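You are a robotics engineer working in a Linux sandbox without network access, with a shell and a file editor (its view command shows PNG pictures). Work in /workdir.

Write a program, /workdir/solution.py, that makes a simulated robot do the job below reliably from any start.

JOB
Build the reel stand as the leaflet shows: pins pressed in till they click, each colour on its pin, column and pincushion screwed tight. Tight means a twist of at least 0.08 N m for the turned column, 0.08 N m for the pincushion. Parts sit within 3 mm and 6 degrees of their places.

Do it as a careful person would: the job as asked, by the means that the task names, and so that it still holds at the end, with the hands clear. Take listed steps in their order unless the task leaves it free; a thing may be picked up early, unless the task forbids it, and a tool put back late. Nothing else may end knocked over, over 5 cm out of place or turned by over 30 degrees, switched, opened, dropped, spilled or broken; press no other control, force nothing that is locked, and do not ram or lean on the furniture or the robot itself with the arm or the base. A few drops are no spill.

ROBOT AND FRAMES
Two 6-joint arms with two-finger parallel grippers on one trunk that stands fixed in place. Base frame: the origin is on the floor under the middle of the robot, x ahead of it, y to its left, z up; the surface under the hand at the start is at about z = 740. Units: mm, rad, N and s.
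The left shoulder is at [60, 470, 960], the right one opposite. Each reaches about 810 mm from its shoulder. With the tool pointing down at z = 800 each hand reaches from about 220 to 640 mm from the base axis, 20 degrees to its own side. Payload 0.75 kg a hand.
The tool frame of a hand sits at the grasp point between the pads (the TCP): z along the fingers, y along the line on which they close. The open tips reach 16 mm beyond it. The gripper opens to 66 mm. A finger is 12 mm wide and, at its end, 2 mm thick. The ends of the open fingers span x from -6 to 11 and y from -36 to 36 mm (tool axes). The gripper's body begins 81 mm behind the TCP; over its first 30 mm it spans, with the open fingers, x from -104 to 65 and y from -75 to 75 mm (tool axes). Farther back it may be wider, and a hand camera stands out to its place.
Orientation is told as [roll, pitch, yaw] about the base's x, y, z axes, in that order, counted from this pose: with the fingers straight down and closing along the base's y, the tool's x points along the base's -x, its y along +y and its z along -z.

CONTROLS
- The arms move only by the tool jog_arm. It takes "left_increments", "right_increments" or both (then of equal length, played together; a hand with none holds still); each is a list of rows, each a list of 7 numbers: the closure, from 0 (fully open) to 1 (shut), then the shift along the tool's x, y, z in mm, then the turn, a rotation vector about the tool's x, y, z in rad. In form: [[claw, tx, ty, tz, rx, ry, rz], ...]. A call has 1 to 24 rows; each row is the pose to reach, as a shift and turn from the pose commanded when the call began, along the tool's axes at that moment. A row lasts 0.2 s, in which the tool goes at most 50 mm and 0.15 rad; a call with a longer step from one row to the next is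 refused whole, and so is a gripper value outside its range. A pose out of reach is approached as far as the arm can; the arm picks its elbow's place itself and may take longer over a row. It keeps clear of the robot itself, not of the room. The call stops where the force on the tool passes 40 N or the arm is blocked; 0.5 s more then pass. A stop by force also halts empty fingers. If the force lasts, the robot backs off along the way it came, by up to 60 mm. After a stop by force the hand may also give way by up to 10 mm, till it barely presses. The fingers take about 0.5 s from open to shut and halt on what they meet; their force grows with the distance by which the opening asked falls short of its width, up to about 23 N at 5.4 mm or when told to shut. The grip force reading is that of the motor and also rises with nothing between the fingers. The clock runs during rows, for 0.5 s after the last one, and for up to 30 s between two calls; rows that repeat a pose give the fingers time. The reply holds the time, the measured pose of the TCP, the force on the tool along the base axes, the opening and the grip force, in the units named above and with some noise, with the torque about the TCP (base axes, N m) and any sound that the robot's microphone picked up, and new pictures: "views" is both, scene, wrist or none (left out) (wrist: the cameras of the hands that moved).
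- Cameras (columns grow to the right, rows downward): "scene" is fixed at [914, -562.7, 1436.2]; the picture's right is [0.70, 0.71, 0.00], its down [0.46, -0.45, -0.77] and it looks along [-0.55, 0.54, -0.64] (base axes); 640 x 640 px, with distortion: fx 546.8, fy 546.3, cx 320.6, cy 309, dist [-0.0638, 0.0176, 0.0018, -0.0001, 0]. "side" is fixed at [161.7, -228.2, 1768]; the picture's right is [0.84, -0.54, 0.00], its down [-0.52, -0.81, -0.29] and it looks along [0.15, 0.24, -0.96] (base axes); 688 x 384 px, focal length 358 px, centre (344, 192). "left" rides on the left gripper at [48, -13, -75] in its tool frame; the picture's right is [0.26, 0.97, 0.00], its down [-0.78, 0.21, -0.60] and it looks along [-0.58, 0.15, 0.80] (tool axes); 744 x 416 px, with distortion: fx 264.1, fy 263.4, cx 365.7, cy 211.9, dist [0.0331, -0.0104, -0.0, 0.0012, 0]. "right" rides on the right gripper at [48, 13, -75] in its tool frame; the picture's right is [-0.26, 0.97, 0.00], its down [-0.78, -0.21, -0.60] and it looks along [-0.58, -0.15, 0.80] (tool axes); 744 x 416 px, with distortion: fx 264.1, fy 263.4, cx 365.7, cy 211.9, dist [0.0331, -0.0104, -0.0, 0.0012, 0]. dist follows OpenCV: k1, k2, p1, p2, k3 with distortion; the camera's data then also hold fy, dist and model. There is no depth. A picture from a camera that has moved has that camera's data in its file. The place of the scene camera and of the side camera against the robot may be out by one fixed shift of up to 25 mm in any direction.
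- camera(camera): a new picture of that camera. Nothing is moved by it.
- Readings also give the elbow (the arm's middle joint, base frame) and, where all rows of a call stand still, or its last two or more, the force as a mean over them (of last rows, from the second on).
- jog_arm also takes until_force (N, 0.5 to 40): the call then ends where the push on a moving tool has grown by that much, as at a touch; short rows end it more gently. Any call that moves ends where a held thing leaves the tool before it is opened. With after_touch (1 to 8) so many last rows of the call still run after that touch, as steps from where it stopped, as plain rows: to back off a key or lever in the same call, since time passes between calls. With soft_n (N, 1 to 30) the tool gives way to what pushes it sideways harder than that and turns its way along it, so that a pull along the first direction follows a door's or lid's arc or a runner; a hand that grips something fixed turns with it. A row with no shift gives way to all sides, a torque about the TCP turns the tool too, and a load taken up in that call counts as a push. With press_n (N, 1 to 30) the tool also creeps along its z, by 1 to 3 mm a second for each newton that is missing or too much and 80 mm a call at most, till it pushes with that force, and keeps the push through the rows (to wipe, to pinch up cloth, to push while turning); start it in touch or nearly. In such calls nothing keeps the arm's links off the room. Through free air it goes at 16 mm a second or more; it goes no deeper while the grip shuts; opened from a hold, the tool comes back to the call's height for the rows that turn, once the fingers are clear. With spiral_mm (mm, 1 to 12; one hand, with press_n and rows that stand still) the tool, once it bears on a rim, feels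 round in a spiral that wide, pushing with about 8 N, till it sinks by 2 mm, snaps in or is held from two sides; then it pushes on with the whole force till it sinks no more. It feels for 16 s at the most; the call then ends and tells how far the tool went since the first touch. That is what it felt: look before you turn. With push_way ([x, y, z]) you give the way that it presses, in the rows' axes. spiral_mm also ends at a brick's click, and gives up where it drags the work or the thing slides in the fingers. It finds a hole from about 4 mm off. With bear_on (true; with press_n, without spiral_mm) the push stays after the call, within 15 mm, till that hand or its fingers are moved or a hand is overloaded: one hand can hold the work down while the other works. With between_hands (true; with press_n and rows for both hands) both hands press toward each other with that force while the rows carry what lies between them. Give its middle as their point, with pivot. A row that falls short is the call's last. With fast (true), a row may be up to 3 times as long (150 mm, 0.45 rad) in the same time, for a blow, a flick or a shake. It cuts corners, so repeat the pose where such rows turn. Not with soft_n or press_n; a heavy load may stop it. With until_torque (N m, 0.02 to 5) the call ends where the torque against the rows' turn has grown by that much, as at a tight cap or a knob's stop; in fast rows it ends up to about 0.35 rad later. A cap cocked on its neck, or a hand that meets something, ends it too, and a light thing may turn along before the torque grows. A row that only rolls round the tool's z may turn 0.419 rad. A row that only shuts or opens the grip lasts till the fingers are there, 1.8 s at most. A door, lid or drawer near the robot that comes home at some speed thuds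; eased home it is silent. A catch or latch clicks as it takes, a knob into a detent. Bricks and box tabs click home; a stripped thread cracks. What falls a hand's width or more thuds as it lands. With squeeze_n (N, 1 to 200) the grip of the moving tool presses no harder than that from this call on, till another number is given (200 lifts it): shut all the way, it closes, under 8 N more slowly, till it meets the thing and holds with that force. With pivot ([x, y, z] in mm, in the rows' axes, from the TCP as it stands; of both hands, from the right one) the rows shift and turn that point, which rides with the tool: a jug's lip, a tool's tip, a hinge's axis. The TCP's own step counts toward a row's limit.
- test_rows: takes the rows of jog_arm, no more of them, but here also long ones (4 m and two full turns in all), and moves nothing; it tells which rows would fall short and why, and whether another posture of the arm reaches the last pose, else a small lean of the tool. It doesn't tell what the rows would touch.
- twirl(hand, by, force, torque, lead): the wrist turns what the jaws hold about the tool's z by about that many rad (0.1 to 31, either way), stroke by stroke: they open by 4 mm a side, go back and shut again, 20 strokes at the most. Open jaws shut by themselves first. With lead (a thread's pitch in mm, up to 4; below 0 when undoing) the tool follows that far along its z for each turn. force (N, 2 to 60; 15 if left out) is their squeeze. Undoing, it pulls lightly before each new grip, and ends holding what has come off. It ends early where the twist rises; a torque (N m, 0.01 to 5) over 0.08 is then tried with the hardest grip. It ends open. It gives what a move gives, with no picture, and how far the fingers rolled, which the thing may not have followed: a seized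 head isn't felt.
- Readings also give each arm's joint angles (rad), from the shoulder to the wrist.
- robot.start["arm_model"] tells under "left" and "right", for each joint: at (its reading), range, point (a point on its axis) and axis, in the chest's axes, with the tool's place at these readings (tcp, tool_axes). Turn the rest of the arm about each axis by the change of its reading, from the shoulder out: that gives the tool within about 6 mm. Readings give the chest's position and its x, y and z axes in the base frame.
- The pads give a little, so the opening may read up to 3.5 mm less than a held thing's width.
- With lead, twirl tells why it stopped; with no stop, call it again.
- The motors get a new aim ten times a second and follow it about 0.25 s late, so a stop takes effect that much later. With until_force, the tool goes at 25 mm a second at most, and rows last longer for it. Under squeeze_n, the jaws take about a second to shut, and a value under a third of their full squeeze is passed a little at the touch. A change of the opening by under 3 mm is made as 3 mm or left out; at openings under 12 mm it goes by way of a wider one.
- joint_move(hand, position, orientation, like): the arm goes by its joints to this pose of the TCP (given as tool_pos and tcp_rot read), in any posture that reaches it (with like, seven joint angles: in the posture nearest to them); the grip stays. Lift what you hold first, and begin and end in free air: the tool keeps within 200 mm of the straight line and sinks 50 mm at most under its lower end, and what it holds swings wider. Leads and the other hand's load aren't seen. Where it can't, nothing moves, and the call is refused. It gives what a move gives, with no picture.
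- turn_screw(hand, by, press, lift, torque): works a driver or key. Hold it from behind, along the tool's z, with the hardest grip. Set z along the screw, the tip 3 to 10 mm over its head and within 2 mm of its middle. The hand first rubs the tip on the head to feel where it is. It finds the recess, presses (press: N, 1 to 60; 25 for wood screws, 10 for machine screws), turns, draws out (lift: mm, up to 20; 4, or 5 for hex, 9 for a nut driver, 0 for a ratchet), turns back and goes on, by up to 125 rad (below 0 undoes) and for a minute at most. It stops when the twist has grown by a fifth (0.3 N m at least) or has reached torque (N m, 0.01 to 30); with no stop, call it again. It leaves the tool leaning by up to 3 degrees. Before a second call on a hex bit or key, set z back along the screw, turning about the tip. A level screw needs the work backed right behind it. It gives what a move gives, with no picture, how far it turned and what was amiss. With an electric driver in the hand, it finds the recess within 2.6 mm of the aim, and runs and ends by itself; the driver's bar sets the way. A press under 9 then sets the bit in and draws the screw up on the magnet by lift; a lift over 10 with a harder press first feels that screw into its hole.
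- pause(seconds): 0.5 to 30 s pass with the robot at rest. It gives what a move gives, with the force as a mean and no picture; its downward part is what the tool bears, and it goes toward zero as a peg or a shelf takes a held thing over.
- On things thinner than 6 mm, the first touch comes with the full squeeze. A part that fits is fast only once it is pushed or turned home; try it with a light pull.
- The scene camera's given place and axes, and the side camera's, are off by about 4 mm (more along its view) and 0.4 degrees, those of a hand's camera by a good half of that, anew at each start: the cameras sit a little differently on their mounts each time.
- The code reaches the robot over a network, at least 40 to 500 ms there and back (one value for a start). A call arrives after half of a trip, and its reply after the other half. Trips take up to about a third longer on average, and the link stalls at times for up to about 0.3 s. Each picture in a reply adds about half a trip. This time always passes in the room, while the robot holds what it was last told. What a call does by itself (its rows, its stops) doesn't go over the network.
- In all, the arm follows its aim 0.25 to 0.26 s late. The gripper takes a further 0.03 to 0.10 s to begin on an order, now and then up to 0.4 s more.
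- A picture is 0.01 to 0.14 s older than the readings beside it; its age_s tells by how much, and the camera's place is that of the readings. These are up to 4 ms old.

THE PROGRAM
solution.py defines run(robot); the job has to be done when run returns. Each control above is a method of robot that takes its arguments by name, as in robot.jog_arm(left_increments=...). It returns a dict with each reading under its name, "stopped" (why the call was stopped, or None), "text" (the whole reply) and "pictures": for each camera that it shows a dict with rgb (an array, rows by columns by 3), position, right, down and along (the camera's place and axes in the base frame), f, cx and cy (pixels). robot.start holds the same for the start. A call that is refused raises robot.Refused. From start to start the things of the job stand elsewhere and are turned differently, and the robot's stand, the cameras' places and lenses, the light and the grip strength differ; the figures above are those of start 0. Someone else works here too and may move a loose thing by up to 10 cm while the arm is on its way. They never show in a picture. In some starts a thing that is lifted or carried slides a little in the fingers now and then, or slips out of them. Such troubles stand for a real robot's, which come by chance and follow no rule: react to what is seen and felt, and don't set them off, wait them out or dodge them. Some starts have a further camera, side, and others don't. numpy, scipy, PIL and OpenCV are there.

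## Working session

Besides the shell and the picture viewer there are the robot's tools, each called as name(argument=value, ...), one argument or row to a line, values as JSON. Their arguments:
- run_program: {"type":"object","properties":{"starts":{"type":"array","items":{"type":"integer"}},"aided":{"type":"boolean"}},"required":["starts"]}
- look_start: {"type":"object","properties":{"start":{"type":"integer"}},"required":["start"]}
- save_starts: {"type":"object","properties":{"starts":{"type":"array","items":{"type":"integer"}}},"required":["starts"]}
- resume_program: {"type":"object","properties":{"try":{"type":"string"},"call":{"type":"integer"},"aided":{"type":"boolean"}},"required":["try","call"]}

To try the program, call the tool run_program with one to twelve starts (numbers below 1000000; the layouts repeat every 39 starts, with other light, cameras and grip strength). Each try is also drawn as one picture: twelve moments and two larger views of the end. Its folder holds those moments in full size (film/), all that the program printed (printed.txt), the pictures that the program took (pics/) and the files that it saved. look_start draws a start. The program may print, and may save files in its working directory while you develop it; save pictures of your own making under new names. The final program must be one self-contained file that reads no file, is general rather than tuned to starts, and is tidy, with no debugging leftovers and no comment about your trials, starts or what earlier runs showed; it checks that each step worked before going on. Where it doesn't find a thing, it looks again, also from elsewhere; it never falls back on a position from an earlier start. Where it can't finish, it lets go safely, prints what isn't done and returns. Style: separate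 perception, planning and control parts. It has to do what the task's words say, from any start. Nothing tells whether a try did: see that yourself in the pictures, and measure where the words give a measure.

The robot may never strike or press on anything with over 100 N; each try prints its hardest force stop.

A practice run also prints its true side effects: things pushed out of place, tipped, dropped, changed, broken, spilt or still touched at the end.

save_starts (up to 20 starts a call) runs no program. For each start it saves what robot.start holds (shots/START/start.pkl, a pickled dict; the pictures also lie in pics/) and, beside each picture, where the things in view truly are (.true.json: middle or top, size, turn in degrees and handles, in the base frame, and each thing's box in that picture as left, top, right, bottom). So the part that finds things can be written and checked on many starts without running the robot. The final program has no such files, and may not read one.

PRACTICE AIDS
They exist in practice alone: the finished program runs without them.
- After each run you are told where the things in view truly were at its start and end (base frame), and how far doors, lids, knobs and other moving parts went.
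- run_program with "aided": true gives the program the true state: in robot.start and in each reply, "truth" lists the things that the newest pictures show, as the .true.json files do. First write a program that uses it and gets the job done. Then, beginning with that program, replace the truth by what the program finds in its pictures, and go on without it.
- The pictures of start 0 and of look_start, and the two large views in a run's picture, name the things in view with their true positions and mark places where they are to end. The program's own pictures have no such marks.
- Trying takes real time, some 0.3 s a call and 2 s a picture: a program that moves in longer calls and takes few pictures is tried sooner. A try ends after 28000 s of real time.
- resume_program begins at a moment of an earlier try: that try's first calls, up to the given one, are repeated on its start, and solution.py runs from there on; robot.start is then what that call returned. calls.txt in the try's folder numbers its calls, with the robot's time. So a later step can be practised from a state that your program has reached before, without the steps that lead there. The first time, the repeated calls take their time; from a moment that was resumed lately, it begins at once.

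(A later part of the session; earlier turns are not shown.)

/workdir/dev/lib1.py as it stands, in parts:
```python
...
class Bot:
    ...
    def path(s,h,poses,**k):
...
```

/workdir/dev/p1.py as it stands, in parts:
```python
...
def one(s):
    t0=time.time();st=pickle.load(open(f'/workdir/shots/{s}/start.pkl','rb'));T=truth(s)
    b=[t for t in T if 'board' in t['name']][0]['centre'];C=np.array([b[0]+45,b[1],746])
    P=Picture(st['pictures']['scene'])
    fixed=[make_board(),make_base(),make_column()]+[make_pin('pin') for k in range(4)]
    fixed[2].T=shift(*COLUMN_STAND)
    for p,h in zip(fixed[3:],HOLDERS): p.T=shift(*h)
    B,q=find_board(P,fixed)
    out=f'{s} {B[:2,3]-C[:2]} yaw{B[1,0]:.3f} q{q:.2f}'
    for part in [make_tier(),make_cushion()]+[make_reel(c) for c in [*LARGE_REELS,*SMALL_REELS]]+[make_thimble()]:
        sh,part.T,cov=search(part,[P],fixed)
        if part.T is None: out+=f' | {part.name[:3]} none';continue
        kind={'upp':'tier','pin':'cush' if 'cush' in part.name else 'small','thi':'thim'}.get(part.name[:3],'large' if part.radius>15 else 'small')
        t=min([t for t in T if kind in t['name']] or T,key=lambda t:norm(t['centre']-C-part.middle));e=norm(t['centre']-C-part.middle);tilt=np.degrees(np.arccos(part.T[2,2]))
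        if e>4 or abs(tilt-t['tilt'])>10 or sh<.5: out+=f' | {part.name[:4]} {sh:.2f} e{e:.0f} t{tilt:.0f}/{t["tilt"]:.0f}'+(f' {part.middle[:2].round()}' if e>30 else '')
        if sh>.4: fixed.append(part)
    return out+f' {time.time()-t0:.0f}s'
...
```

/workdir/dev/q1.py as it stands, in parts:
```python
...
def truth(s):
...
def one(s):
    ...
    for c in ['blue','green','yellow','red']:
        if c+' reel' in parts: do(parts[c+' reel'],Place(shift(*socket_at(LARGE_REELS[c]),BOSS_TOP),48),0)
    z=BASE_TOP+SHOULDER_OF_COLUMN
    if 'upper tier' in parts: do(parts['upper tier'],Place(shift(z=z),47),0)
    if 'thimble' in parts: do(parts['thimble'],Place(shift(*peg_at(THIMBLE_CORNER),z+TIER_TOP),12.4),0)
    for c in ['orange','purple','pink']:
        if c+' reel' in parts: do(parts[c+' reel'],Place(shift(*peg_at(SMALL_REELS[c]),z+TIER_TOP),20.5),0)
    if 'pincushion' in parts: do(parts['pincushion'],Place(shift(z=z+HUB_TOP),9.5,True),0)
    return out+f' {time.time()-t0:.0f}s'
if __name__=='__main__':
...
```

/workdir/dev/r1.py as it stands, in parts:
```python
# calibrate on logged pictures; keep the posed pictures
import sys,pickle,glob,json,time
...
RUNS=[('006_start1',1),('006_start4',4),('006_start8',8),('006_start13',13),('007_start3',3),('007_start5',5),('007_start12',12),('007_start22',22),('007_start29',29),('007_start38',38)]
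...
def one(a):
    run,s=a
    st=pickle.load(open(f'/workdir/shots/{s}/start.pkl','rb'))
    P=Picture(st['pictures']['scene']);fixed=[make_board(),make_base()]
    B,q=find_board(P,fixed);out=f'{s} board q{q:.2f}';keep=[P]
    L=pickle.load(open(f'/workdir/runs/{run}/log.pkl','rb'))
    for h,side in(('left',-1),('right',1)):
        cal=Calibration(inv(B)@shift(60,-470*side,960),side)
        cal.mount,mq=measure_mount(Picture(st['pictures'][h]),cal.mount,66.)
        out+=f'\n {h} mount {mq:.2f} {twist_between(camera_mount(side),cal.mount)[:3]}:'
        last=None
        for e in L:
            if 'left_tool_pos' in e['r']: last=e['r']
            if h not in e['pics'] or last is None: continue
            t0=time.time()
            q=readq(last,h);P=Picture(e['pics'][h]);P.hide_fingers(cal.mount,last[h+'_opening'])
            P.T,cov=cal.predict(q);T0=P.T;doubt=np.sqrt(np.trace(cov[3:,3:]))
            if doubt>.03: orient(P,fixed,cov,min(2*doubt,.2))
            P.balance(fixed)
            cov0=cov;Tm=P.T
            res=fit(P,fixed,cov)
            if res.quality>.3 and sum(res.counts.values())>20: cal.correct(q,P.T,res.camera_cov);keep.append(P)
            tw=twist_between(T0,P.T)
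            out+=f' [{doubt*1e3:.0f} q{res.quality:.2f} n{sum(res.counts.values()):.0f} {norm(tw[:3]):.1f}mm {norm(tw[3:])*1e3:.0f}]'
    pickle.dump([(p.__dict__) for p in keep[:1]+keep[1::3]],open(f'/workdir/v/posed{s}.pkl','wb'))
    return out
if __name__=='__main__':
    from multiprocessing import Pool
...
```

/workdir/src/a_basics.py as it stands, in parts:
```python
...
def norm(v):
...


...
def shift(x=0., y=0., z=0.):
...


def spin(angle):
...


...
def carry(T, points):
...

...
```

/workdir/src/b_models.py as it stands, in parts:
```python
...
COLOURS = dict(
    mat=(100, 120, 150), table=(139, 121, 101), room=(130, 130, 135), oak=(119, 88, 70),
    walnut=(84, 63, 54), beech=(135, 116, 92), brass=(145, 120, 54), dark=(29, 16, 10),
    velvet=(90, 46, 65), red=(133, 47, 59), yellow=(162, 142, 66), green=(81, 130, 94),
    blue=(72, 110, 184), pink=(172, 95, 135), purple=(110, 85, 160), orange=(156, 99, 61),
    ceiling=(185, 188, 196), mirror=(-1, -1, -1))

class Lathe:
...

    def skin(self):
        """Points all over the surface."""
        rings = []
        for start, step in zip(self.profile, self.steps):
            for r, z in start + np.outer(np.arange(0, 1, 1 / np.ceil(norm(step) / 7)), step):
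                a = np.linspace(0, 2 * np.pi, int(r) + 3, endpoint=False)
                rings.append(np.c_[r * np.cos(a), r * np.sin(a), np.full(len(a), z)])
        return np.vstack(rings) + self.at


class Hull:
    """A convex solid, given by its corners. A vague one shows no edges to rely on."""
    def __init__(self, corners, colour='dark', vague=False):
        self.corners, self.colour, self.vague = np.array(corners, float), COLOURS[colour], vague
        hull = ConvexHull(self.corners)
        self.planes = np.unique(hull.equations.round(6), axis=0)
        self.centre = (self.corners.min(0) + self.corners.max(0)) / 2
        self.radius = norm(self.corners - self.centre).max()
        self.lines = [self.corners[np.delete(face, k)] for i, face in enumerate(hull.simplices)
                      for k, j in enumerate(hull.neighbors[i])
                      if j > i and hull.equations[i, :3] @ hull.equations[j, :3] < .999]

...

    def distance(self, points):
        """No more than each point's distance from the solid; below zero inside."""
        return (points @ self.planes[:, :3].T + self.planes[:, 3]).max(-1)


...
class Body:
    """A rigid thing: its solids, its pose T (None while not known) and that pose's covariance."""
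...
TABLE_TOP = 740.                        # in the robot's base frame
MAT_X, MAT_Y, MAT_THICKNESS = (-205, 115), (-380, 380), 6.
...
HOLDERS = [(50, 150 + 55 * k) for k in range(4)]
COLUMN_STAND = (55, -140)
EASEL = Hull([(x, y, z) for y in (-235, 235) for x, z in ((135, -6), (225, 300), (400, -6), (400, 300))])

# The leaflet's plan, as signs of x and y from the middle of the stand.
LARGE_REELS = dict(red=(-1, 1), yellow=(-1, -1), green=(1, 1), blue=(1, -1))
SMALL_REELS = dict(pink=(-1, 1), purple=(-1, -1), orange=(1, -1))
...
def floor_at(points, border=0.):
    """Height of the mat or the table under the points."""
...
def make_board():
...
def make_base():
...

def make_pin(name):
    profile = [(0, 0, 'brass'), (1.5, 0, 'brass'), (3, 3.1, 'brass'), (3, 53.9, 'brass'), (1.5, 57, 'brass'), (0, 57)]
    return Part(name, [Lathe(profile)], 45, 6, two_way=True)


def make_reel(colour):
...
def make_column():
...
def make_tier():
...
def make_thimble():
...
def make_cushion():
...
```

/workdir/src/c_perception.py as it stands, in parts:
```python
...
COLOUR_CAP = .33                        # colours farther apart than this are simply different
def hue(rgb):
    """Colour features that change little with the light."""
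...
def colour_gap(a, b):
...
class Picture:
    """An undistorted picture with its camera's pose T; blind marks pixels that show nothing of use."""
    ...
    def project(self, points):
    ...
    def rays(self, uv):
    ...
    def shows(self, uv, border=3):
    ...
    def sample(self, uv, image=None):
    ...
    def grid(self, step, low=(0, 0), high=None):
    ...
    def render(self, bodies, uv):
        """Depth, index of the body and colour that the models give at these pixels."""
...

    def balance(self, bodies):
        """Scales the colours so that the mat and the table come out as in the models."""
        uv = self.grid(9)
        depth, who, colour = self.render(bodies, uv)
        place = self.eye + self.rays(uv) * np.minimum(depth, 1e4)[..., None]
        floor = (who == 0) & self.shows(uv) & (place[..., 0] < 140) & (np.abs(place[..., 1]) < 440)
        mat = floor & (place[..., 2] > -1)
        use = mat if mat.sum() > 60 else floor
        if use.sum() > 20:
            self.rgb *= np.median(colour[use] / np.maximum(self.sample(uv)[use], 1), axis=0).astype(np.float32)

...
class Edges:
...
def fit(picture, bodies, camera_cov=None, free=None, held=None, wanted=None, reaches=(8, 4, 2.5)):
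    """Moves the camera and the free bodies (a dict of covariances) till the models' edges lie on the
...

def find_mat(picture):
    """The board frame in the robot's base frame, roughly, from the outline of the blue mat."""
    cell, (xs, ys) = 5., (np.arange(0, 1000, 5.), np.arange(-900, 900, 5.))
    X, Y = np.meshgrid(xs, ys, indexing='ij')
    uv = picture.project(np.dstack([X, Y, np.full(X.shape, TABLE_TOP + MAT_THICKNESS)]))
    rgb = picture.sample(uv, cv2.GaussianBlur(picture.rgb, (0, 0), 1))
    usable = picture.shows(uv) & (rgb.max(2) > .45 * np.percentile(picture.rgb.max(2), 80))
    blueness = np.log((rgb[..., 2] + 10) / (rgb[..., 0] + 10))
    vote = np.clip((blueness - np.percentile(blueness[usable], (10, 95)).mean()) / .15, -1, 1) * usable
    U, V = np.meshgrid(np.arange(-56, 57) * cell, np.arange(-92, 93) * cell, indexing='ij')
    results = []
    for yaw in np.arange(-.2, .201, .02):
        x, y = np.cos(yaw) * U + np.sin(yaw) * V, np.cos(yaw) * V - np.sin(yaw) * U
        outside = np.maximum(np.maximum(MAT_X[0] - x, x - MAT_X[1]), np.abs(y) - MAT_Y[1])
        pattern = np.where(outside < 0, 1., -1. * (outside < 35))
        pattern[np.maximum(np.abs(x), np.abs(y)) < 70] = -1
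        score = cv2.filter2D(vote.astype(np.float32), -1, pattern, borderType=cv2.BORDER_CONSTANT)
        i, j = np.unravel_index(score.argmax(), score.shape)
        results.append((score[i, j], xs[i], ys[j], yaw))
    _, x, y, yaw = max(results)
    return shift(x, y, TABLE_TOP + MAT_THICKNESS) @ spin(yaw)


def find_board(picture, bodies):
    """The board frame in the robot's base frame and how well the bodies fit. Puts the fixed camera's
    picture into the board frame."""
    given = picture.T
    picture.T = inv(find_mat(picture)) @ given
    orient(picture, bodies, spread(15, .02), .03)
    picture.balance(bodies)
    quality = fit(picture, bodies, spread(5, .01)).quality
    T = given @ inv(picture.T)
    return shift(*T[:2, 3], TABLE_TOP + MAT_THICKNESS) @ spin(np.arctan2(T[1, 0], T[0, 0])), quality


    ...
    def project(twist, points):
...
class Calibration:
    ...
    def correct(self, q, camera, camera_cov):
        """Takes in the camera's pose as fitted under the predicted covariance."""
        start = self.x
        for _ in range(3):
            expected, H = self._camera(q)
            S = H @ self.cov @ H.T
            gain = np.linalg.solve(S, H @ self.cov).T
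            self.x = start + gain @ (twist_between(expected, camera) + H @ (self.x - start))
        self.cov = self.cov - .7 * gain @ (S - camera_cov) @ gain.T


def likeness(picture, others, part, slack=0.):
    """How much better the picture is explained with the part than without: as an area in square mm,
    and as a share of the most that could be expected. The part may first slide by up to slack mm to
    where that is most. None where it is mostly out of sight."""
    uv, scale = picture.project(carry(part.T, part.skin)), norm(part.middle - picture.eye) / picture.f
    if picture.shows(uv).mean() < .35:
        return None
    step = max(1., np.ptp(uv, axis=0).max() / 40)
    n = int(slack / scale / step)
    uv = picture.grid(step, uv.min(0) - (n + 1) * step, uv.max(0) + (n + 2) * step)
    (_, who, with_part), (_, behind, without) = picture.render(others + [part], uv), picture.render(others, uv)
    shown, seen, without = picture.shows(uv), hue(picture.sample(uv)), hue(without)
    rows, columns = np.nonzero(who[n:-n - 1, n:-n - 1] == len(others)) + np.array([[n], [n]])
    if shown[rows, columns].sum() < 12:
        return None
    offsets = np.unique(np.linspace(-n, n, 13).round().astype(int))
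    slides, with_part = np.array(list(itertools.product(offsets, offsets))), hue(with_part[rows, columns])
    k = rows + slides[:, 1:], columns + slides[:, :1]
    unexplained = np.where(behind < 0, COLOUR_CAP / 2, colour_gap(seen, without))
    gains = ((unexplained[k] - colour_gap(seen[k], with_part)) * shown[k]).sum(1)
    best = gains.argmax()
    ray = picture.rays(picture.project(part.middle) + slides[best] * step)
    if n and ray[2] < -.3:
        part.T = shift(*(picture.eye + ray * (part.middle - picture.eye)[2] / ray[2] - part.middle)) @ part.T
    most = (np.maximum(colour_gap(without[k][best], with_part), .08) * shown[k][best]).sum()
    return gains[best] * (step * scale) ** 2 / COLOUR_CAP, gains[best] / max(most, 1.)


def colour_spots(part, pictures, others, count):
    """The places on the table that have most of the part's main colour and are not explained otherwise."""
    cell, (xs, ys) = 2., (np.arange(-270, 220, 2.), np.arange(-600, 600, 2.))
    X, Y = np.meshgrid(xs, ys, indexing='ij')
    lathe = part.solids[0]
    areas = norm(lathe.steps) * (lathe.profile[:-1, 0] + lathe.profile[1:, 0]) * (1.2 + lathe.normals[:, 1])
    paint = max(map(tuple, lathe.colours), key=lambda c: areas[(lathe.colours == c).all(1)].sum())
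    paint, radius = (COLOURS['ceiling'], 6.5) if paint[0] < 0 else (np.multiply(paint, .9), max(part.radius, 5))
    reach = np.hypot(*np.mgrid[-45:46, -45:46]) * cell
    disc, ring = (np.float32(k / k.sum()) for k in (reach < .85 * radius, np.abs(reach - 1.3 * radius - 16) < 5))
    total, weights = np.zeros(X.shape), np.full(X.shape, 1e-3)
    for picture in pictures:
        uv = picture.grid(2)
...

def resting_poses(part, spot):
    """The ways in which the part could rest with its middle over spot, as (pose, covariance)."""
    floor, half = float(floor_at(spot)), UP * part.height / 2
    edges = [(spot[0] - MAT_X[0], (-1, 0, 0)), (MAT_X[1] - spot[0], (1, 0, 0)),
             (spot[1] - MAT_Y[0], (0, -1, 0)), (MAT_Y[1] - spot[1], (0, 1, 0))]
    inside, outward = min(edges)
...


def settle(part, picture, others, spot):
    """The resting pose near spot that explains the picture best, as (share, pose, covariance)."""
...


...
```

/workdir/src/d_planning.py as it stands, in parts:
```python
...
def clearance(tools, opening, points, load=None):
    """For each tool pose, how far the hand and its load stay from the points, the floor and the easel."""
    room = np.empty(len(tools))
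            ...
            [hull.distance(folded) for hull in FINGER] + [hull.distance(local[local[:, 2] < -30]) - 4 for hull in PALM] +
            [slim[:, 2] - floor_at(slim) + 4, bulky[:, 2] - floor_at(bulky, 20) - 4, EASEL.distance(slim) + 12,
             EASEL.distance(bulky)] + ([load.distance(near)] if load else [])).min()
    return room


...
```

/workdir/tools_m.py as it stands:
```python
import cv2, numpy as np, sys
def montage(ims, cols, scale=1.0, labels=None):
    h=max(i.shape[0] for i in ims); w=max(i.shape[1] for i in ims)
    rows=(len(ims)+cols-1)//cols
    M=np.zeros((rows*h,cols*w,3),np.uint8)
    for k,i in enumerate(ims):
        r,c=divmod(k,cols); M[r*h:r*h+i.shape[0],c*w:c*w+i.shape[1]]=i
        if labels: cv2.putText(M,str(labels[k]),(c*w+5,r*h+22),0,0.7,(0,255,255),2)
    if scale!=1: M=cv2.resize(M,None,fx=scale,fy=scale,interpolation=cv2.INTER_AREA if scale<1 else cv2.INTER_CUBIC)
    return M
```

View /workdir/v/a.png

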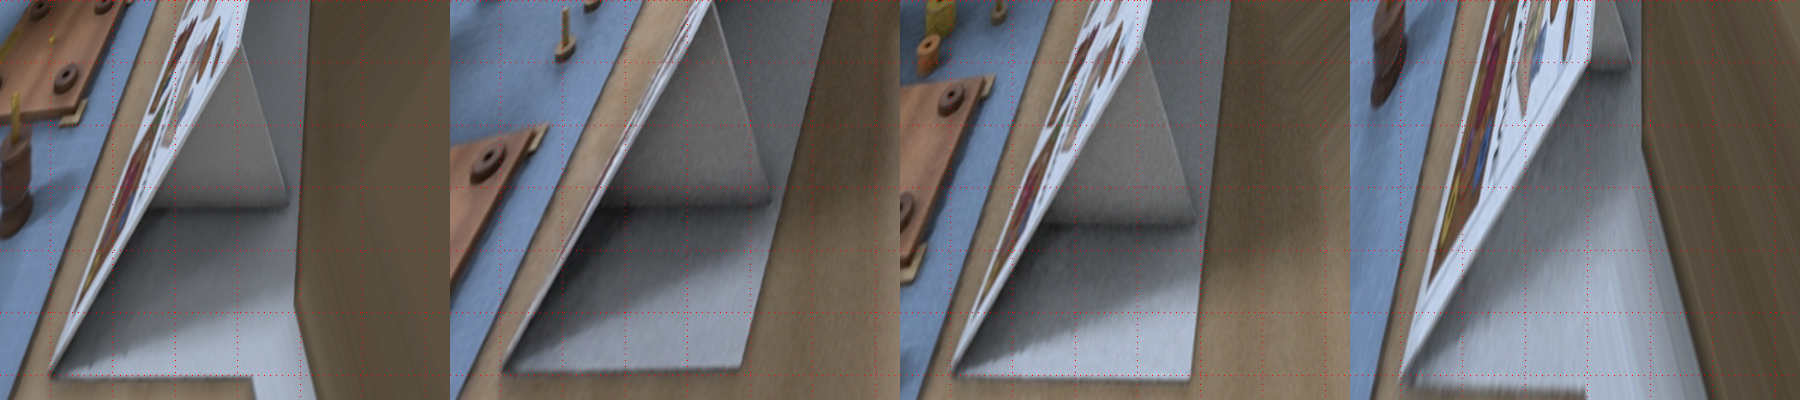

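```bash
cd /workdir; python - <<'E'
p='/workdir/src/b_models.py';s=open(p).read()
s=s.replace("ceiling=(185, 188, 196), mirror","paper=(200, 207, 230), ceiling=(185, 188, 196), mirror")
a=s.index('''    def skin(self):
        """Points all over the top''');b=s.index("    def distance(self, points):")
s=s[:a]+'''    def skin(self):
        """Points all over the faces that look upward, as far as they stand above the mat."""
        points = [np.zeros((0, 3))]
        for a, b, c in self.tops:
            for p, q in np.linspace((a, b), (c, c), int(max(norm(c - a), norm(c - b)) / 9) + 2):
                points.append(np.linspace(p, q, int(norm(q - p) / 9) + 2))
        points = np.vstack(points)
        return points[points[:, 2] > 1]

'''+s[b:]
s=s.replace("""        self.lines = [self.corners[np.delete""","""        self.tops = self.corners[hull.simplices[hull.equations[:, 2] > .3]]
        self.lines = [self.corners[np.delete""")
s=s.replace("EASEL = Hull([(x, y, z) for y in (-235, 235) for x, z in ((135, -6), (225, 300), (400, -6), (400, 300))])\n","EASEL_HALF_WIDTH = 212\n")
s=s.replace("COLUMN_STAND = (55, -140)\n","")
s=s.replace('''def make_pin(name):''','''def make_easel():
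    section = (0, -MAT_THICKNESS), (152, 258), (190, -MAT_THICKNESS)
    corners = [(x, y, z) for y in (-EASEL_HALF_WIDTH, EASEL_HALF_WIDTH) for x, z in section]
    return Body('easel', [Hull(corners, 'paper', vague=True)])


def make_pin(name):''')
open(p,'w').write(s)

p='/workdir/src/c_perception.py';s=open(p).read()
a=s.index('def find_mat(picture):');b=s.index('def find_board')
s=s[:a]+'''def blueness(picture, points):
    """How blue the picture is at these points, and where it is bright enough to tell."""
    uv = picture.project(points)
    rgb = picture.sample(uv, cv2.GaussianBlur(picture.rgb, (0, 0), 1))
    usable = picture.shows(uv) & (rgb.max(-1) > .45 * np.percentile(picture.rgb.max(2), 80))
    return np.log((rgb[..., 2] + 10) / (rgb[..., 0] + 10)), usable


def plane(xs, ys, z):
    return np.stack(np.broadcast_arrays(xs[:, None], ys, z), -1).astype(float)


def best_placing(votes, points, pattern, size):
    """The pose on the plane of points at which pattern(x, y) agrees best with the votes."""
    cell, results = points[1, 0, 0] - points[0, 0, 0], []
    window = plane(*(np.arange(-(half // cell), half // cell + 1) * cell for half in size), 0)
    for yaw in np.arange(-.26, .261, .02):
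        x, y, _ = np.moveaxis(carry(spin(-yaw), window), -1, 0)
        score = cv2.filter2D(np.float32(votes), -1, pattern(x, y), borderType=cv2.BORDER_CONSTANT)
        results.append((score.max(), shift(*points.reshape(-1, 3)[score.argmax()]) @ spin(yaw)))
    return max(results, key=lambda result: result[0])[1]


def find_mat(picture):
    """The board frame in the robot's base frame, roughly, from the outline of the blue mat."""
    def mat(x, y):
        outside = np.maximum(np.maximum(MAT_X[0] - x, x - MAT_X[1]), np.abs(y) - MAT_Y[1])
        return np.where((outside < 0) & (np.maximum(np.abs(x), np.abs(y)) > 70), 1., -1. * (outside < 35))

    points = plane(np.arange(0, 1000, 5), np.arange(-900, 900, 5), TABLE_TOP + MAT_THICKNESS)
    blue, usable = blueness(picture, points)
    votes = np.clip((blue - np.percentile(blue[usable], (10, 95)).mean()) / .15, -1, 1) * usable
    return best_placing(votes, points, mat, (280, 460))


def find_easel(pictures):
    """The easel's pose, from where the leaflet's white margin meets the table."""
    def foot(x, y):
        return np.sign(x) * (np.abs(x) < 14) * np.where(np.abs(y) < EASEL_HALF_WIDTH, 1., -1. * (x > 0))

    points, votes = plane(np.arange(MAT_X[1] + 6, 400, 3), np.arange(-500, 500, 3), -MAT_THICKNESS), 0
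    for picture in pictures:
        blue, usable = blueness(picture, points)
        votes = votes + np.clip((blue + .1) / .12, -1, 1) * usable
    return shift(z=MAT_THICKNESS) @ best_placing(votes, points, foot, (75, EASEL_HALF_WIDTH + 30))


'''+s[b:]
s=s.replace("self.cov - .7 * gain","self.cov - .95 * gain")
a=s.index('def likeness(');
s=s[:a]+'''def likeness(picture, others, part, slack=0.):
    """How much better the picture is explained with the part than without: in pixels, and as a share
    of the most that could be expected. The part may first slide by up to slack mm to where that is
    most. None where it is mostly out of sight."""
    uv, scale = picture.project(carry(part.T, part.skin)), norm(part.middle - picture.eye) / picture.f
    if picture.shows(uv).mean() < .35:
        return None
    step = max(1., np.ptp(uv, axis=0).max() / 40)
    n, rim = int(slack / scale / step), 5
    uv = picture.grid(step, uv.min(0) - (n + rim) * step, uv.max(0) + (n + rim + 1) * step)
    (_, who, with_part), (_, behind, without) = picture.render(others + [part], uv), picture.render(others, uv)
    shown, seen, without = picture.shows(uv), hue(picture.sample(uv)), hue(without)
    covered, middle = np.uint8(who == len(others)), np.pad(np.ones(np.subtract(who.shape, 2 * n), bool), n)
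    inside = np.nonzero(covered & middle)
    around = np.nonzero((cv2.dilate(covered, np.ones((9, 9))) > cv2.dilate(covered, np.ones((5, 5)))) & middle)
    if shown[inside].sum() < 12:
        return None
    offsets = np.unique(np.linspace(-n, n, 13).round().astype(int))
    slides, with_part = np.array(list(itertools.product(offsets, offsets))), hue(with_part[inside])
    k = inside[0] + slides[:, 1:], inside[1] + slides[:, :1]
    unexplained = np.where(behind < 0, COLOUR_CAP / 2, colour_gap(seen, without))
    gains = ((unexplained[k] - colour_gap(seen[k], with_part)) * shown[k]).sum(1)
    best = gains.argmax()
    ray = picture.rays(picture.project(part.middle) + slides[best] * step)
    if n and ray[2] < -.3:
        part.T = shift(*(picture.eye + ray * (part.middle - picture.eye)[2] / ray[2] - part.middle)) @ part.T
    most = (np.maximum(colour_gap(without[k][best], with_part), .08) * shown[k][best]).sum()
    k = around[0] + slides[best, 1], around[1] + slides[best, 0]
    spilt = (colour_gap(seen[k], np.median(with_part, axis=0)) < unexplained[k] - .05) & shown[k]
    alone = np.clip(1.6 - 2.2 * spilt.sum() / max(shown[k].sum(), 1), 0, 1)
    return alone * gains[best] * step ** 2 / COLOUR_CAP, alone * gains[best] / max(most, 1.)


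def colour_spots(part, pictures, others, count):
    """The places on the table that have most of the part's main colour and are not explained otherwise."""
    points = plane(np.arange(-270, 260, 2), np.arange(-600, 600, 2), min(.6 * part.height, 2 * part.radius) - 3)
    lathe = part.solids[0]
    areas = norm(lathe.steps) * (lathe.profile[:-1, 0] + lathe.profile[1:, 0]) * (1.2 + lathe.normals[:, 1])
    paint = max(map(tuple, lathe.colours), key=lambda c: areas[(lathe.colours == c).all(1)].sum())
    paint, radius = (COLOURS['ceiling'], 6.5) if paint[0] < 0 else (np.multiply(paint, .9), max(part.radius, 5))
    reach = np.hypot(*np.mgrid[-45:46, -45:46]) * 2
    disc, ring = (np.float32(k / k.sum()) for k in (reach < .85 * radius, np.abs(reach - 1.3 * radius - 16) < 5))
    total, weights = 0, .1
    for picture in pictures:
        seen, (depth, behind, known) = hue(picture.rgb[::2, ::2]), picture.render(others, picture.grid(2))
        unexplained = np.where(behind < 0, COLOUR_CAP / 2, colour_gap(seen, hue(known)))
        gain = np.maximum(unexplained - colour_gap(seen, hue(np.array(paint))), 0) / COLOUR_CAP
        uv, far = picture.project(points), norm(points - picture.eye)
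        shown = np.float32(picture.shows(uv) & (picture.sample(uv).max(2) > 45) &
                           (picture.sample(uv / 2, np.float32(np.minimum(depth, 1e4))) > far - 15))
        gain = picture.sample(uv / 2, np.float32(gain)) * shown
        weight = cv2.filter2D(shown, -1, disc) ** 2 * picture.f / far
        total += weight * (cv2.filter2D(gain, -1, disc) - 2 * cv2.filter2D(gain, -1, ring))
        weights += weight
    score, spots = total / weights, []
    while len(spots) < count and score.max() > .04:
        spots.append(points.reshape(-1, 3)[score.argmax()] * (1, 1, 0))
        score[norm((points - spots[-1])[..., :2]) < radius + 15] = 0
    return spots


'''+s[s.index('def resting_poses'):]
a=s.index('def settle(')
s=s[:a]+'''def misfit(part):
    """How far the part is from resting on the mat or the table, in mm."""
    skin = carry(part.T, part.skin)
    sunk, afloat = (floor_at(skin, -2) - skin[:, 2]).max(), (skin[:, 2] - floor_at(skin, 2)).min()
    overhanging = part.T[2, 2] > .998 and part.T[2, 3] > floor_at(part.middle, 2) + 3
    return max(sunk, afloat, 6. * overhanging)


def settle(part, picture, others, spot):
    """The resting pose near spot that explains the picture best, as (share, pose, covariance)."""
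    near = [body for body in others if not isinstance(body, Part) or norm(body.middle - spot) < 160]
    ranked, results = [], []
    for part.T, cov in resting_poses(part, spot):
        seen = likeness(picture, near, part, 14)
        if seen:
            ranked.append((seen[0] + 1e6 * (part.T[2, 2] > .7 and not part.keyed), part.T, cov))
    for _, part.T, cov in sorted(ranked, key=lambda entry: -entry[0])[:6]:
        result = fit(picture, near + [part], free={part: cov}, wanted=[part], reaches=(5, 3))
        seen = likeness(picture, near, part)
        if seen:
            quality = result.qualities[part]
            merit = seen[0] * (.3 + quality) * (1 if misfit(part) < 3 else .7)
            results.append((merit, (seen[1] + quality) / 2, part.T, cov))
    return max(results, key=lambda result: result[0])[1:] if results else (0., None, None)


def search(part, pictures, others, count=4):
    """Looks for a loose part anywhere in the pictures; gives (share, pose, covariance) of the best place."""
    best = (0., None, None)
    for spot in colour_spots(part, pictures, others, count):
        around = spot + np.array([(a, b, c) for a in (-1, 1) for b in (-1, 1) for c in (0, 1)]) * part.radius
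        clearest = max(pictures, key=lambda p: p.open_to(around, others).mean() ** 3 * p.f / norm(spot - p.eye))
        best = max(best, settle(part, clearest, others, spot), key=lambda result: result[0])
        if best[0] > .65:
            break
    return best
'''
s=s.replace('''    def balance(self, bodies):''','''    def open_to(self, points, bodies):
        """Which of the points the picture shows with none of the bodies well in front of them."""
        uv = self.project(points)
        return self.shows(uv) & (self.render(bodies, uv)[0] > norm(points - self.eye) - 25)

    def balance(self, bodies):''')
open(p,'w').write(s)

p='/workdir/src/d_planning.py';s=open(p).read()
s=s.replace("from the points, the floor and the easel.","from the points and the floor.")
s=s.replace("""bulky[:, 2] - floor_at(bulky, 20) - 4, EASEL.distance(slim) + 12,
             EASEL.distance(bulky)] + (""","""bulky[:, 2] - floor_at(bulky, 20) - 4] +
            (""")
open(p,'w').write(s)
E
cat > dev/p2.py <<'E'
exec(open('/workdir/dev/r1.py').read().split("def one")[0])
def load(s):
    ps=[]
    for d in pickle.load(open(f'/workdir/v/posed{s}.pkl','rb')):
        p=Picture.__new__(Picture);p.__dict__=d;ps.append(p)
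    return ps
def report(part,sh,T,C):
    if part.T is None: return f' | {part.name[:3]} none'
    kind={'upp':'tier','col':'column','pin':'cush' if 'cush' in part.name else 'small','thi':'thim'}.get(part.name[:3],'large' if part.radius>15 else 'small')
    t=min([t for t in T if kind in t['name']] or T,key=lambda t:norm(t['centre']-C-part.middle));e=norm(t['centre']-C-part.middle);tilt=np.degrees(np.arccos(part.T[2,2]))
    if e>3 or abs(tilt-t['tilt'])>8 or sh<.55 or tilt>60: return f' | {part.name[:4]} {sh:.2f} e{e:.0f} t{tilt:.0f}/{t["tilt"]:.0f}'+(f' {part.middle[:2].round()}' if e>30 else '')+(f' ax{part.T[:3,2]}' if tilt>60 else '')
    return ''
def one(s):
    t0=time.time();T=truth(s);b=[t for t in T if 'board' in t['name']][0]['centre'];C=np.array([b[0]+45,b[1],746])
    fixed=[make_board(),make_base(),make_easel()]+[make_pin('pin') for k in range(4)]
    for p,h in zip(fixed[3:],HOLDERS): p.T=shift(*h)
    if HAND: ps=load(s);ps=ps[:1]+ps[1::2]
    else:
        ps=[Picture(pickle.load(open(f'/workdir/shots/{s}/start.pkl','rb'))['pictures']['scene'])];find_board(ps[0],fixed[:2])
    fixed[2].T=E=find_easel(ps);out=f'{s} n{len(ps)} easel {E[:2,3]} {E[1,0]:.2f}'
    for part in [make_tier(),make_cushion(),make_column()]+[make_reel(c) for c in [*LARGE_REELS,*SMALL_REELS]]+[make_thimble()]:
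        sh,part.T,cov=search(part,ps,fixed);out+=report(part,sh,T,C)
        if sh>.4: fixed.append(part)
    return out+f' {time.time()-t0:.0f}s'
HAND=sys.argv[1]=='h'
if __name__=='__main__':
    from multiprocessing import Pool
    with Pool(2) as p:
        for o in p.imap(one,[int(a) for a in sys.argv[2:]] or ([s for _,s in RUNS] if HAND else range(39))): print(o,flush=True)
E
export OMP_NUM_THREADS=1 OPENBLAS_NUM_THREADS=1; python dev/r1.py > v/r1.txt; cut -c1-200 v/r1.txt | tail -6; python dev/p2.py h; python dev/p2.py s
```

```text
29 board q0.90
 left mount 0.82 [ 0.4 -1.   0.2]: [110 q0.93 n360 21.6mm 48] [25 q0.91 n347 0.3mm 1] [7 q0.90 n338 0.0mm 1] [5 q0.86 n377 0.0mm 1] [4 q0.85 n380 0.1mm 0] [4 q0.93 n349 0.1mm 1] [12 q0.83 n400 3.9mm 4
 right mount 0.77 [-1.6  0.5  2.9]: [110 q0.89 n408 19.7mm 68] [25 q0.91 n380 0.2mm 2] [7 q0.96 n326 0.1mm 0] [4 q0.92 n302 0.2mm 0] [4 q0.87 n300 0.1mm 0] [4 q0.90 n410 0.2mm 1] [9 q0.70 n209 1.1mm 4
38 board q0.90
 left mount 0.88 [-1.2 -3.2 -0.2]: [110 q0.92 n372 18.5mm 73] [25 q0.91 n331 0.3mm 0] [7 q0.91 n336 0.1mm 1] [4 q0.90 n347 0.1mm 0] [4 q0.86 n360 0.1mm 0] [4 q0.93 n374 0.1mm 0] [10 q0.82 n437 6.2mm 6
 right mount 0.78 [-0.6  0.6  0.9]: [110 q0.93 n392 18.5mm 21] [25 q0.96 n344 0.3mm 1] [7 q0.97 n332 0.4mm 1] [4 q0.90 n320 0.2mm 1] [4 q0.88 n310 0.1mm 1] [4 q0.92 n391 0.1mm 1] [16 q0.90 n99 3.4mm 1Traceback (most recent call last):
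  File "/workdir/dev/p2.py", line 1, in <module>
    exec(open('/workdir/dev/r1.py').read().split("def one")[0])
    ~~~~^^^^^^^^^^^^^^^^^^^^^^^^^^^^^^^^^^^^^^^^^^^^^^^^^^^^^^^
  File "<string>", line 3
    exec(open('/workdir/dev/p1.py').read().split("
                                                 ^
SyntaxError: unterminated string literal (detected at line 3)
Traceback (most recent call last):
  File "/workdir/dev/p2.py", line 1, in <module>
    exec(open('/workdir/dev/r1.py').read().split("def one")[0])
    ~~~~^^^^^^^^^^^^^^^^^^^^^^^^^^^^^^^^^^^^^^^^^^^^^^^^^^^^^^^
  File "<string>", line 3
    exec(open('/workdir/dev/p1.py').read().split("
                                                 ^
SyntaxError: unterminated string literal (detected at line 3)
```

```bash
cd /workdir; cat > dev/common.py <<'E'
import os
os.environ['OMP_NUM_THREADS']=os.environ['OPENBLAS_NUM_THREADS']='1'
import sys,pickle,glob,json,time
sys.path.insert(0,'/workdir')
from tools_m import montage
for _f in sorted(glob.glob('/workdir/src/[a-z]_*.py')): exec(compile(open(_f).read(),_f,'exec'))
np.set_printoptions(precision=1,suppress=True,linewidth=170)
def truth(s):
    th={}
    for f in glob.glob(f'/workdir/shots/{s%39}/pics/*.true.json'):
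        for t in json.load(open(f))['things']: th[(t['name'],tuple(t['centre']))]=t
    return list(th.values())
def centre(s):
    b=[t for t in truth(s) if 'board' in t['name']][0]['centre'];return np.array([b[0]+45,b[1],746])
RUNS=[('006_start1',1),('006_start4',4),('006_start8',8),('006_start13',13),('007_start3',3),('007_start5',5),('007_start12',12),('007_start22',22),('007_start29',29),('007_start38',38)]
E
sed -i "1s#.*#exec(open('/workdir/dev/common.py').read())#" dev/p2.py; python dev/p2.py h; python dev/p2.py s
```

```text
1 n6 easel [163.  22.] -0.02 | uppe 0.46 e2 t0/0 | blue 0.75 e7 t2/0 | thim 0.52 e495 t90/0 [ 163. -197.] ax[-0.8  0.6  0. ] 14s
4 n6 easel [187. -44.] -0.24 | uppe 0.33 e291 t0/0 [  67. -176.] | pinc 0.21 e200 t90/0 [-136.  235.] ax[-1.  -0.2 -0. ] | colu 0.71 e69 t88/0 [  69. -188.] ax[ 0.3 -1.   0. ] | yell 0.54 e1 t12/13 | blue 0.58 e3 t2/0 | purp 0.16 e9 t81/0 ax[-0.9  0.4  0.2] | thim 0.62 e220 t90/0 [ 155. -269.] ax[-0.8  0.7  0. ] 13s
8 n6 easel [178.  67.] 0.10 | uppe 0.41 e2 t1/0 | gree 0.49 e5 t0/0 | oran 0.67 e2 t88/90 ax[1.  0.2 0. ] | thim 0.65 e200 t89/0 [ 205. -165.] ax[-0.4  0.9  0. ] 13s
13 n6 easel [184.  46.] 0.08 | red  0.73 e3 t1/0 | thim 0.63 e583 t91/0 [ 28. 471.] ax[-0.9 -0.5 -0. ] 12s
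3 n9 easel [157. -29.] -0.02 | pinc 0.46 e1 t0/0 | oran 0.74 e3 t89/90 ax[ 1.  -0.1  0. ] | thim 0.50 e87 t90/0 [-130.   37.] ax[-0.7 -0.7 -0. ] 17s
5 n8 easel [160. -11.] -0.10 | pinc 0.54 e1 t0/0 | red  0.66 e5 t16/19 | thim 0.68 e625 t90/90 [ 259. -478.] ax[-0.4  0.9 -0. ] 13s
12 n6 easel [166.  22.] -0.14 | colu 0.49 e105 t92/0 [ 139. -108.] ax[ 0.9  0.3 -0. ] | thim 0.78 e437 t90/0 [249. 266.] ax[-0.9 -0.3 -0. ] 12s
22 n8 easel [175.  85.] -0.06 | thim 0.68 e815 t91/0 [ 18. 621.] ax[-0.2 -1.  -0. ] 14s
29 n7 easel [163.  82.] 0.02 | thim 0.58 e560 t89/0 [225. 471.] ax[-0. -1.  0.] 14s
38 n8 easel [157.  52.] 0.08 | purp 0.49 e1 t83/90 ax[1.  0.1 0.1] | thim 0.74 e1 t88/90 ax[-1.  -0.2  0. ] 14s
0 n1 easel [172. 142.] -0.18 | colu 0.74 e64 t95/0 [  23. -111.] ax[-0.7  0.7 -0.1] | yell 0.52 e3 t11/15 | thim 0.36 e1 t0/0 6s
1 n1 easel [154.  16.] -0.02 | uppe 0.46 e2 t0/0 | thim 0.54 e374 t90/0 [ 43. 461.] ax[ 1.  -0.2  0. ] 7s
2 n1 easel [157. -50.] -0.02 | colu 0.72 e66 t91/0 [  42. -185.] ax[-0.3 -1.  -0. ] | blue 0.54 e6 t0/0 | thim 0.48 e581 t90/0 [ 35. 481.] ax[-0.  1.  0.] 5s
3 n1 easel [154. -32.] -0.02 | colu 0.34 e153 t0/0 [192. -73.] | red  0.03 e378 t90/0 [ 185. -174.] ax[0.4 0.9 0. ] | oran 0.74 e3 t89/90 ax[ 1.  -0.1  0. ] | thim 0.28 e479 t90/0 [-101. -362.] ax[-0.9 -0.4  0. ] 6s
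4 n1 easel [181. -59.] -0.22 | uppe 0.32 e292 t0/0 [  66. -174.] | pinc 0.21 e200 t90/0 [-136.  235.] ax[-1.  -0.2 -0. ] | colu 0.71 e69 t88/0 [  69. -188.] ax[ 0.3 -1.   0. ] | yell 0.54 e1 t12/13 | blue 0.58 e3 t2/0 | purp 0.16 e9 t81/0 ax[-0.9  0.4  0.2] | thim 0.53 e631 t90/0 [ 33. 477.] ax[-1.  0. -0.] 7s
5 n1 easel [163.  91.] -0.12 | red  0.66 e5 t17/19 | gree 0.64 e12 t0/0 | thim 0.52 e403 t90/90 [ 164. -180.] ax[-0.6 -0.8 -0. ] 7s
6 n1 easel [154. -44.] 0.08 | colu 0.73 e69 t88/0 [  31. -184.] ax[-0.5 -0.9  0. ] | thim 0.44 e304 t0/0 [114. 478.] 5s
7 n1 easel [163. 106.] 0.02 | uppe 0.29 e269 t0/6 [  75. -178.] | colu 0.54 e72 t89/0 [  80. -188.] ax[ 0.5 -0.9  0. ] | red  0.11 e7 t0/0 | oran 0.73 e1 t88/90 ax[-1.   0.2  0. ] | thim 0.73 e448 t91/0 [ 184. -119.] ax[-1.   0.2 -0. ] 7s
8 n1 easel [172.  43.] 0.10 | uppe 0.41 e2 t1/0 | oran 0.67 e2 t88/90 ax[1.  0.2 0. ] | thim 0.61 e206 t90/0 [ 211. -169.] ax[ 1.  0. -0.] 5s
9 n1 easel [166.  37.] -0.02 | blue 0.52 e0 t0/0 | thim 0.54 e589 t89/0 [ 45. 462.] ax[ 1.  -0.2  0. ] 5s
10 n1 easel [160.  13.] 0.02 | colu 0.73 e65 t94/0 [  87. -109.] ax[ 0.7  0.7 -0.1] | red  0.31 e1 t11/12 | gre none | thim 0.53 e5 t92/0 ax[ 0.4 -0.9 -0. ] 7s
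11 n1 easel [166.  16.] -0.02 | blue 0.70 e4 t2/0 | thim 0.55 e296 t89/0 [ 231. -206.] ax[-1.  -0.2  0. ] 5s
12 n1 easel [163.  25.] -0.14 | thim 0.50 e369 t90/0 [ 36. 460.] ax[1.  0.1 0. ] 5s
13 n1 easel [184.  34.] 0.08 | red  0.73 e3 t1/0 | thim 0.63 e583 t91/0 [ 27. 471.] ax[-0.9 -0.5 -0. ] 5s
14 n1 easel [169. 112.] -0.16 | colu 0.68 e68 t89/0 [  42. -187.] ax[-0.3 -1.   0. ] | blue 0.67 e7 t0/0 | thim 0.53 e356 t90/0 [219. 325.] ax[1. 0. 0.] 5s
15 n1 easel [175.  -5.] 0.02 | thim 0.52 e604 t89/0 [ 32. 460.] ax[ 0.4 -0.9  0. ] 5s
16 n1 easel [181. -29.] 0.06 | colu 0.71 e69 t88/0 [  50. -190.] ax[-0.1 -1.   0. ] | pink 0.72 e1 t88/90 ax[ 1. -0.  0.] | oran 0.48 e1 t0/0 | thim 0.59 e675 t90/0 [110. 486.] ax[-0. -1.  0.] 6s
17 n1 easel [178.  28.] 0.08 | colu 0.41 e68 t92/0 [  84. -102.] ax[ 0.6  0.8 -0. ] | thim 0.58 e386 t90/90 [-254. -187.] ax[-0. -1. -0.] 6s
18 n1 easel [184.  19.] 0.06 | colu 0.75 e68 t90/0 [ 79. -98.] ax[0.5 0.9 0. ] | oran 0.77 e2 t91/90 ax[-1.   0.2 -0. ] | thim 0.19 e559 t0/0 [ 36. 360.] 5s
19 n1 easel [154. -50.] 0.02 | uppe 0.32 e195 t0/0 [  77. -171.] | pin none | colu 0.49 e1 t0/0 | yell 0.51 e0 t0/0 | purp 0.63 e3 t4/0 | thim 0.55 e5 t93/0 ax[-0.6  0.8 -0.1] 8s
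20 n1 easel [145. -80.] 0.04 | colu 0.43 e2 t0/0 | blue 0.56 e7 t0/0 | thim 0.51 e328 t90/0 [ 44. 467.] ax[1.  0.1 0. ] 6s
21 n1 easel [178. 124.] -0.12 | thim 0.67 e660 t90/0 [ 98. 459.] ax[-1. -0.  0.] 5s
22 n1 easel [175.  94.] -0.06 | thim 0.68 e815 t91/0 [ 18. 621.] ax[-0.2 -1.  -0. ] 6s
23 n1 easel [163.  58.] -0.10 | uppe 0.51 e1 t5/6 | blue 0.52 e0 t0/0 | thim 0.55 e680 t90/0 [203. 466.] ax[-0.9 -0.5  0. ] 6s
24 n1 easel [166. 175.] -0.14 | uppe 0.44 e1 t2/0 | red  0.60 e4 t2/0 | thim 0.59 e281 t89/0 [168. -59.] ax[-0.3 -0.9  0. ] 7s
25 n1 easel [166. -59.] 0.12 | red  0.19 e473 t90/0 [ 214. -178.] ax[ 0.3  0.9 -0. ] | thim 0.74 e485 t90/0 [ 33. 458.] ax[ 0.9 -0.5  0. ] 5s
26 n1 easel [184.  25.] 0.18 | blue 0.64 e4 t1/0 | pink 0.70 e3 t91/90 ax[-0.1  1.  -0. ] | thim 0.55 e563 t89/0 [ 30. 457.] ax[ 0.6 -0.8  0. ] 5s
27 n1 easel [157.  61.] -0.06 | red  0.69 e3 t1/0 | yell 0.47 e1 t0/0 | thim 0.70 e387 t90/0 [ 36. 501.] ax[ 0.3 -0.9 -0. ] 5s
28 n1 easel [184. -62.] -0.22 | colu 0.45 e142 t0/0 [ 189. -186.] | red  0.42 e2 t12/18 | blue 0.53 e0 t0/0 | purp 0.54 e7 t0/0 | oran 0.77 e2 t91/90 ax[-1.   0.2 -0. ] | thim 0.71 e684 t89/0 [100. 560.] ax[-0.9 -0.5  0. ] 5s
29 n1 easel [157.  85.] 0.02 | uppe 0.45 e0 t0/0 | colu 0.40 e1 t0/0 | thim 0.67 e7 t0/0 6s
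30 n1 easel [163.  40.] 0.10 | colu 0.71 e67 t90/0 [  89. -106.] ax[0.7 0.7 0. ] | thim 0.43 e771 t90/0 [-248.  620.] ax[-0.1 -1.  -0. ] 5s
31 n1 easel [181. -41.] 0.02 | uppe 0.12 e26 t0/0 | colu 0.34 e156 t0/0 [ 207. -175.] | oran 0.69 e3 t4/0 | thim 0.64 e424 t90/0 [242. 203.] ax[0.1 1.  0. ] 8s
32 n1 easel [163. 142.] -0.08 | pinc 0.21 e137 t89/0 [-185.   81.] ax[-0.7 -0.7  0. ] | colu 0.37 e2 t0/0 | red  0.68 e3 t1/0 | gree 0.31 e1 t0/0 | thim 0.46 e590 t89/0 [ 18. 558.] ax[-0.4  0.9  0. ] 8s
33 n1 easel [181.  -8.] -0.06 | pinc 0.13 e104 t88/0 [-220.  134.] ax[1.  0.1 0. ] | colu 0.69 e66 t92/0 [  85. -175.] ax[ 0.7 -0.8 -0. ] | thim 0.42 e448 t90/0 [260. 200.] ax[-1.   0.2 -0. ] 6s
34 n1 easel [172.  82.] 0.08 | colu 0.72 e66 t92/0 [ 66. -95.] ax[ 0.2  1.  -0. ] | thim 0.63 e147 t89/0 [-247.  -49.] ax[ 0.1 -1.   0. ] 6s
35 n1 easel [157. -71.] 0.04 | blue 0.64 e3 t2/0 | thim 0.47 e307 t89/0 [ 262. -290.] ax[-1.  -0.2  0. ] 7s
36 n1 easel [175. -17.] -0.22 | thim 0.53 e322 t90/0 [ 199. -249.] ax[ 1.  -0.3  0. ] 5s
37 n1 easel [166. -65.] -0.08 | thim 0.42 e461 t90/0 [213. 163.] ax[-0.7  0.7 -0. ] 6s
38 n1 easel [154.  67.] 0.08 | colu 0.73 e64 t95/0 [  79. -105.] ax[ 0.6  0.8 -0.1] | red  0.16 e294 t0/0 [191. -61.] | purp 0.49 e1 t83/90 ax[1.  0.1 0.1] | thim 0.67 e3 t87/90 ax[1.  0.1 0. ] 5s
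```

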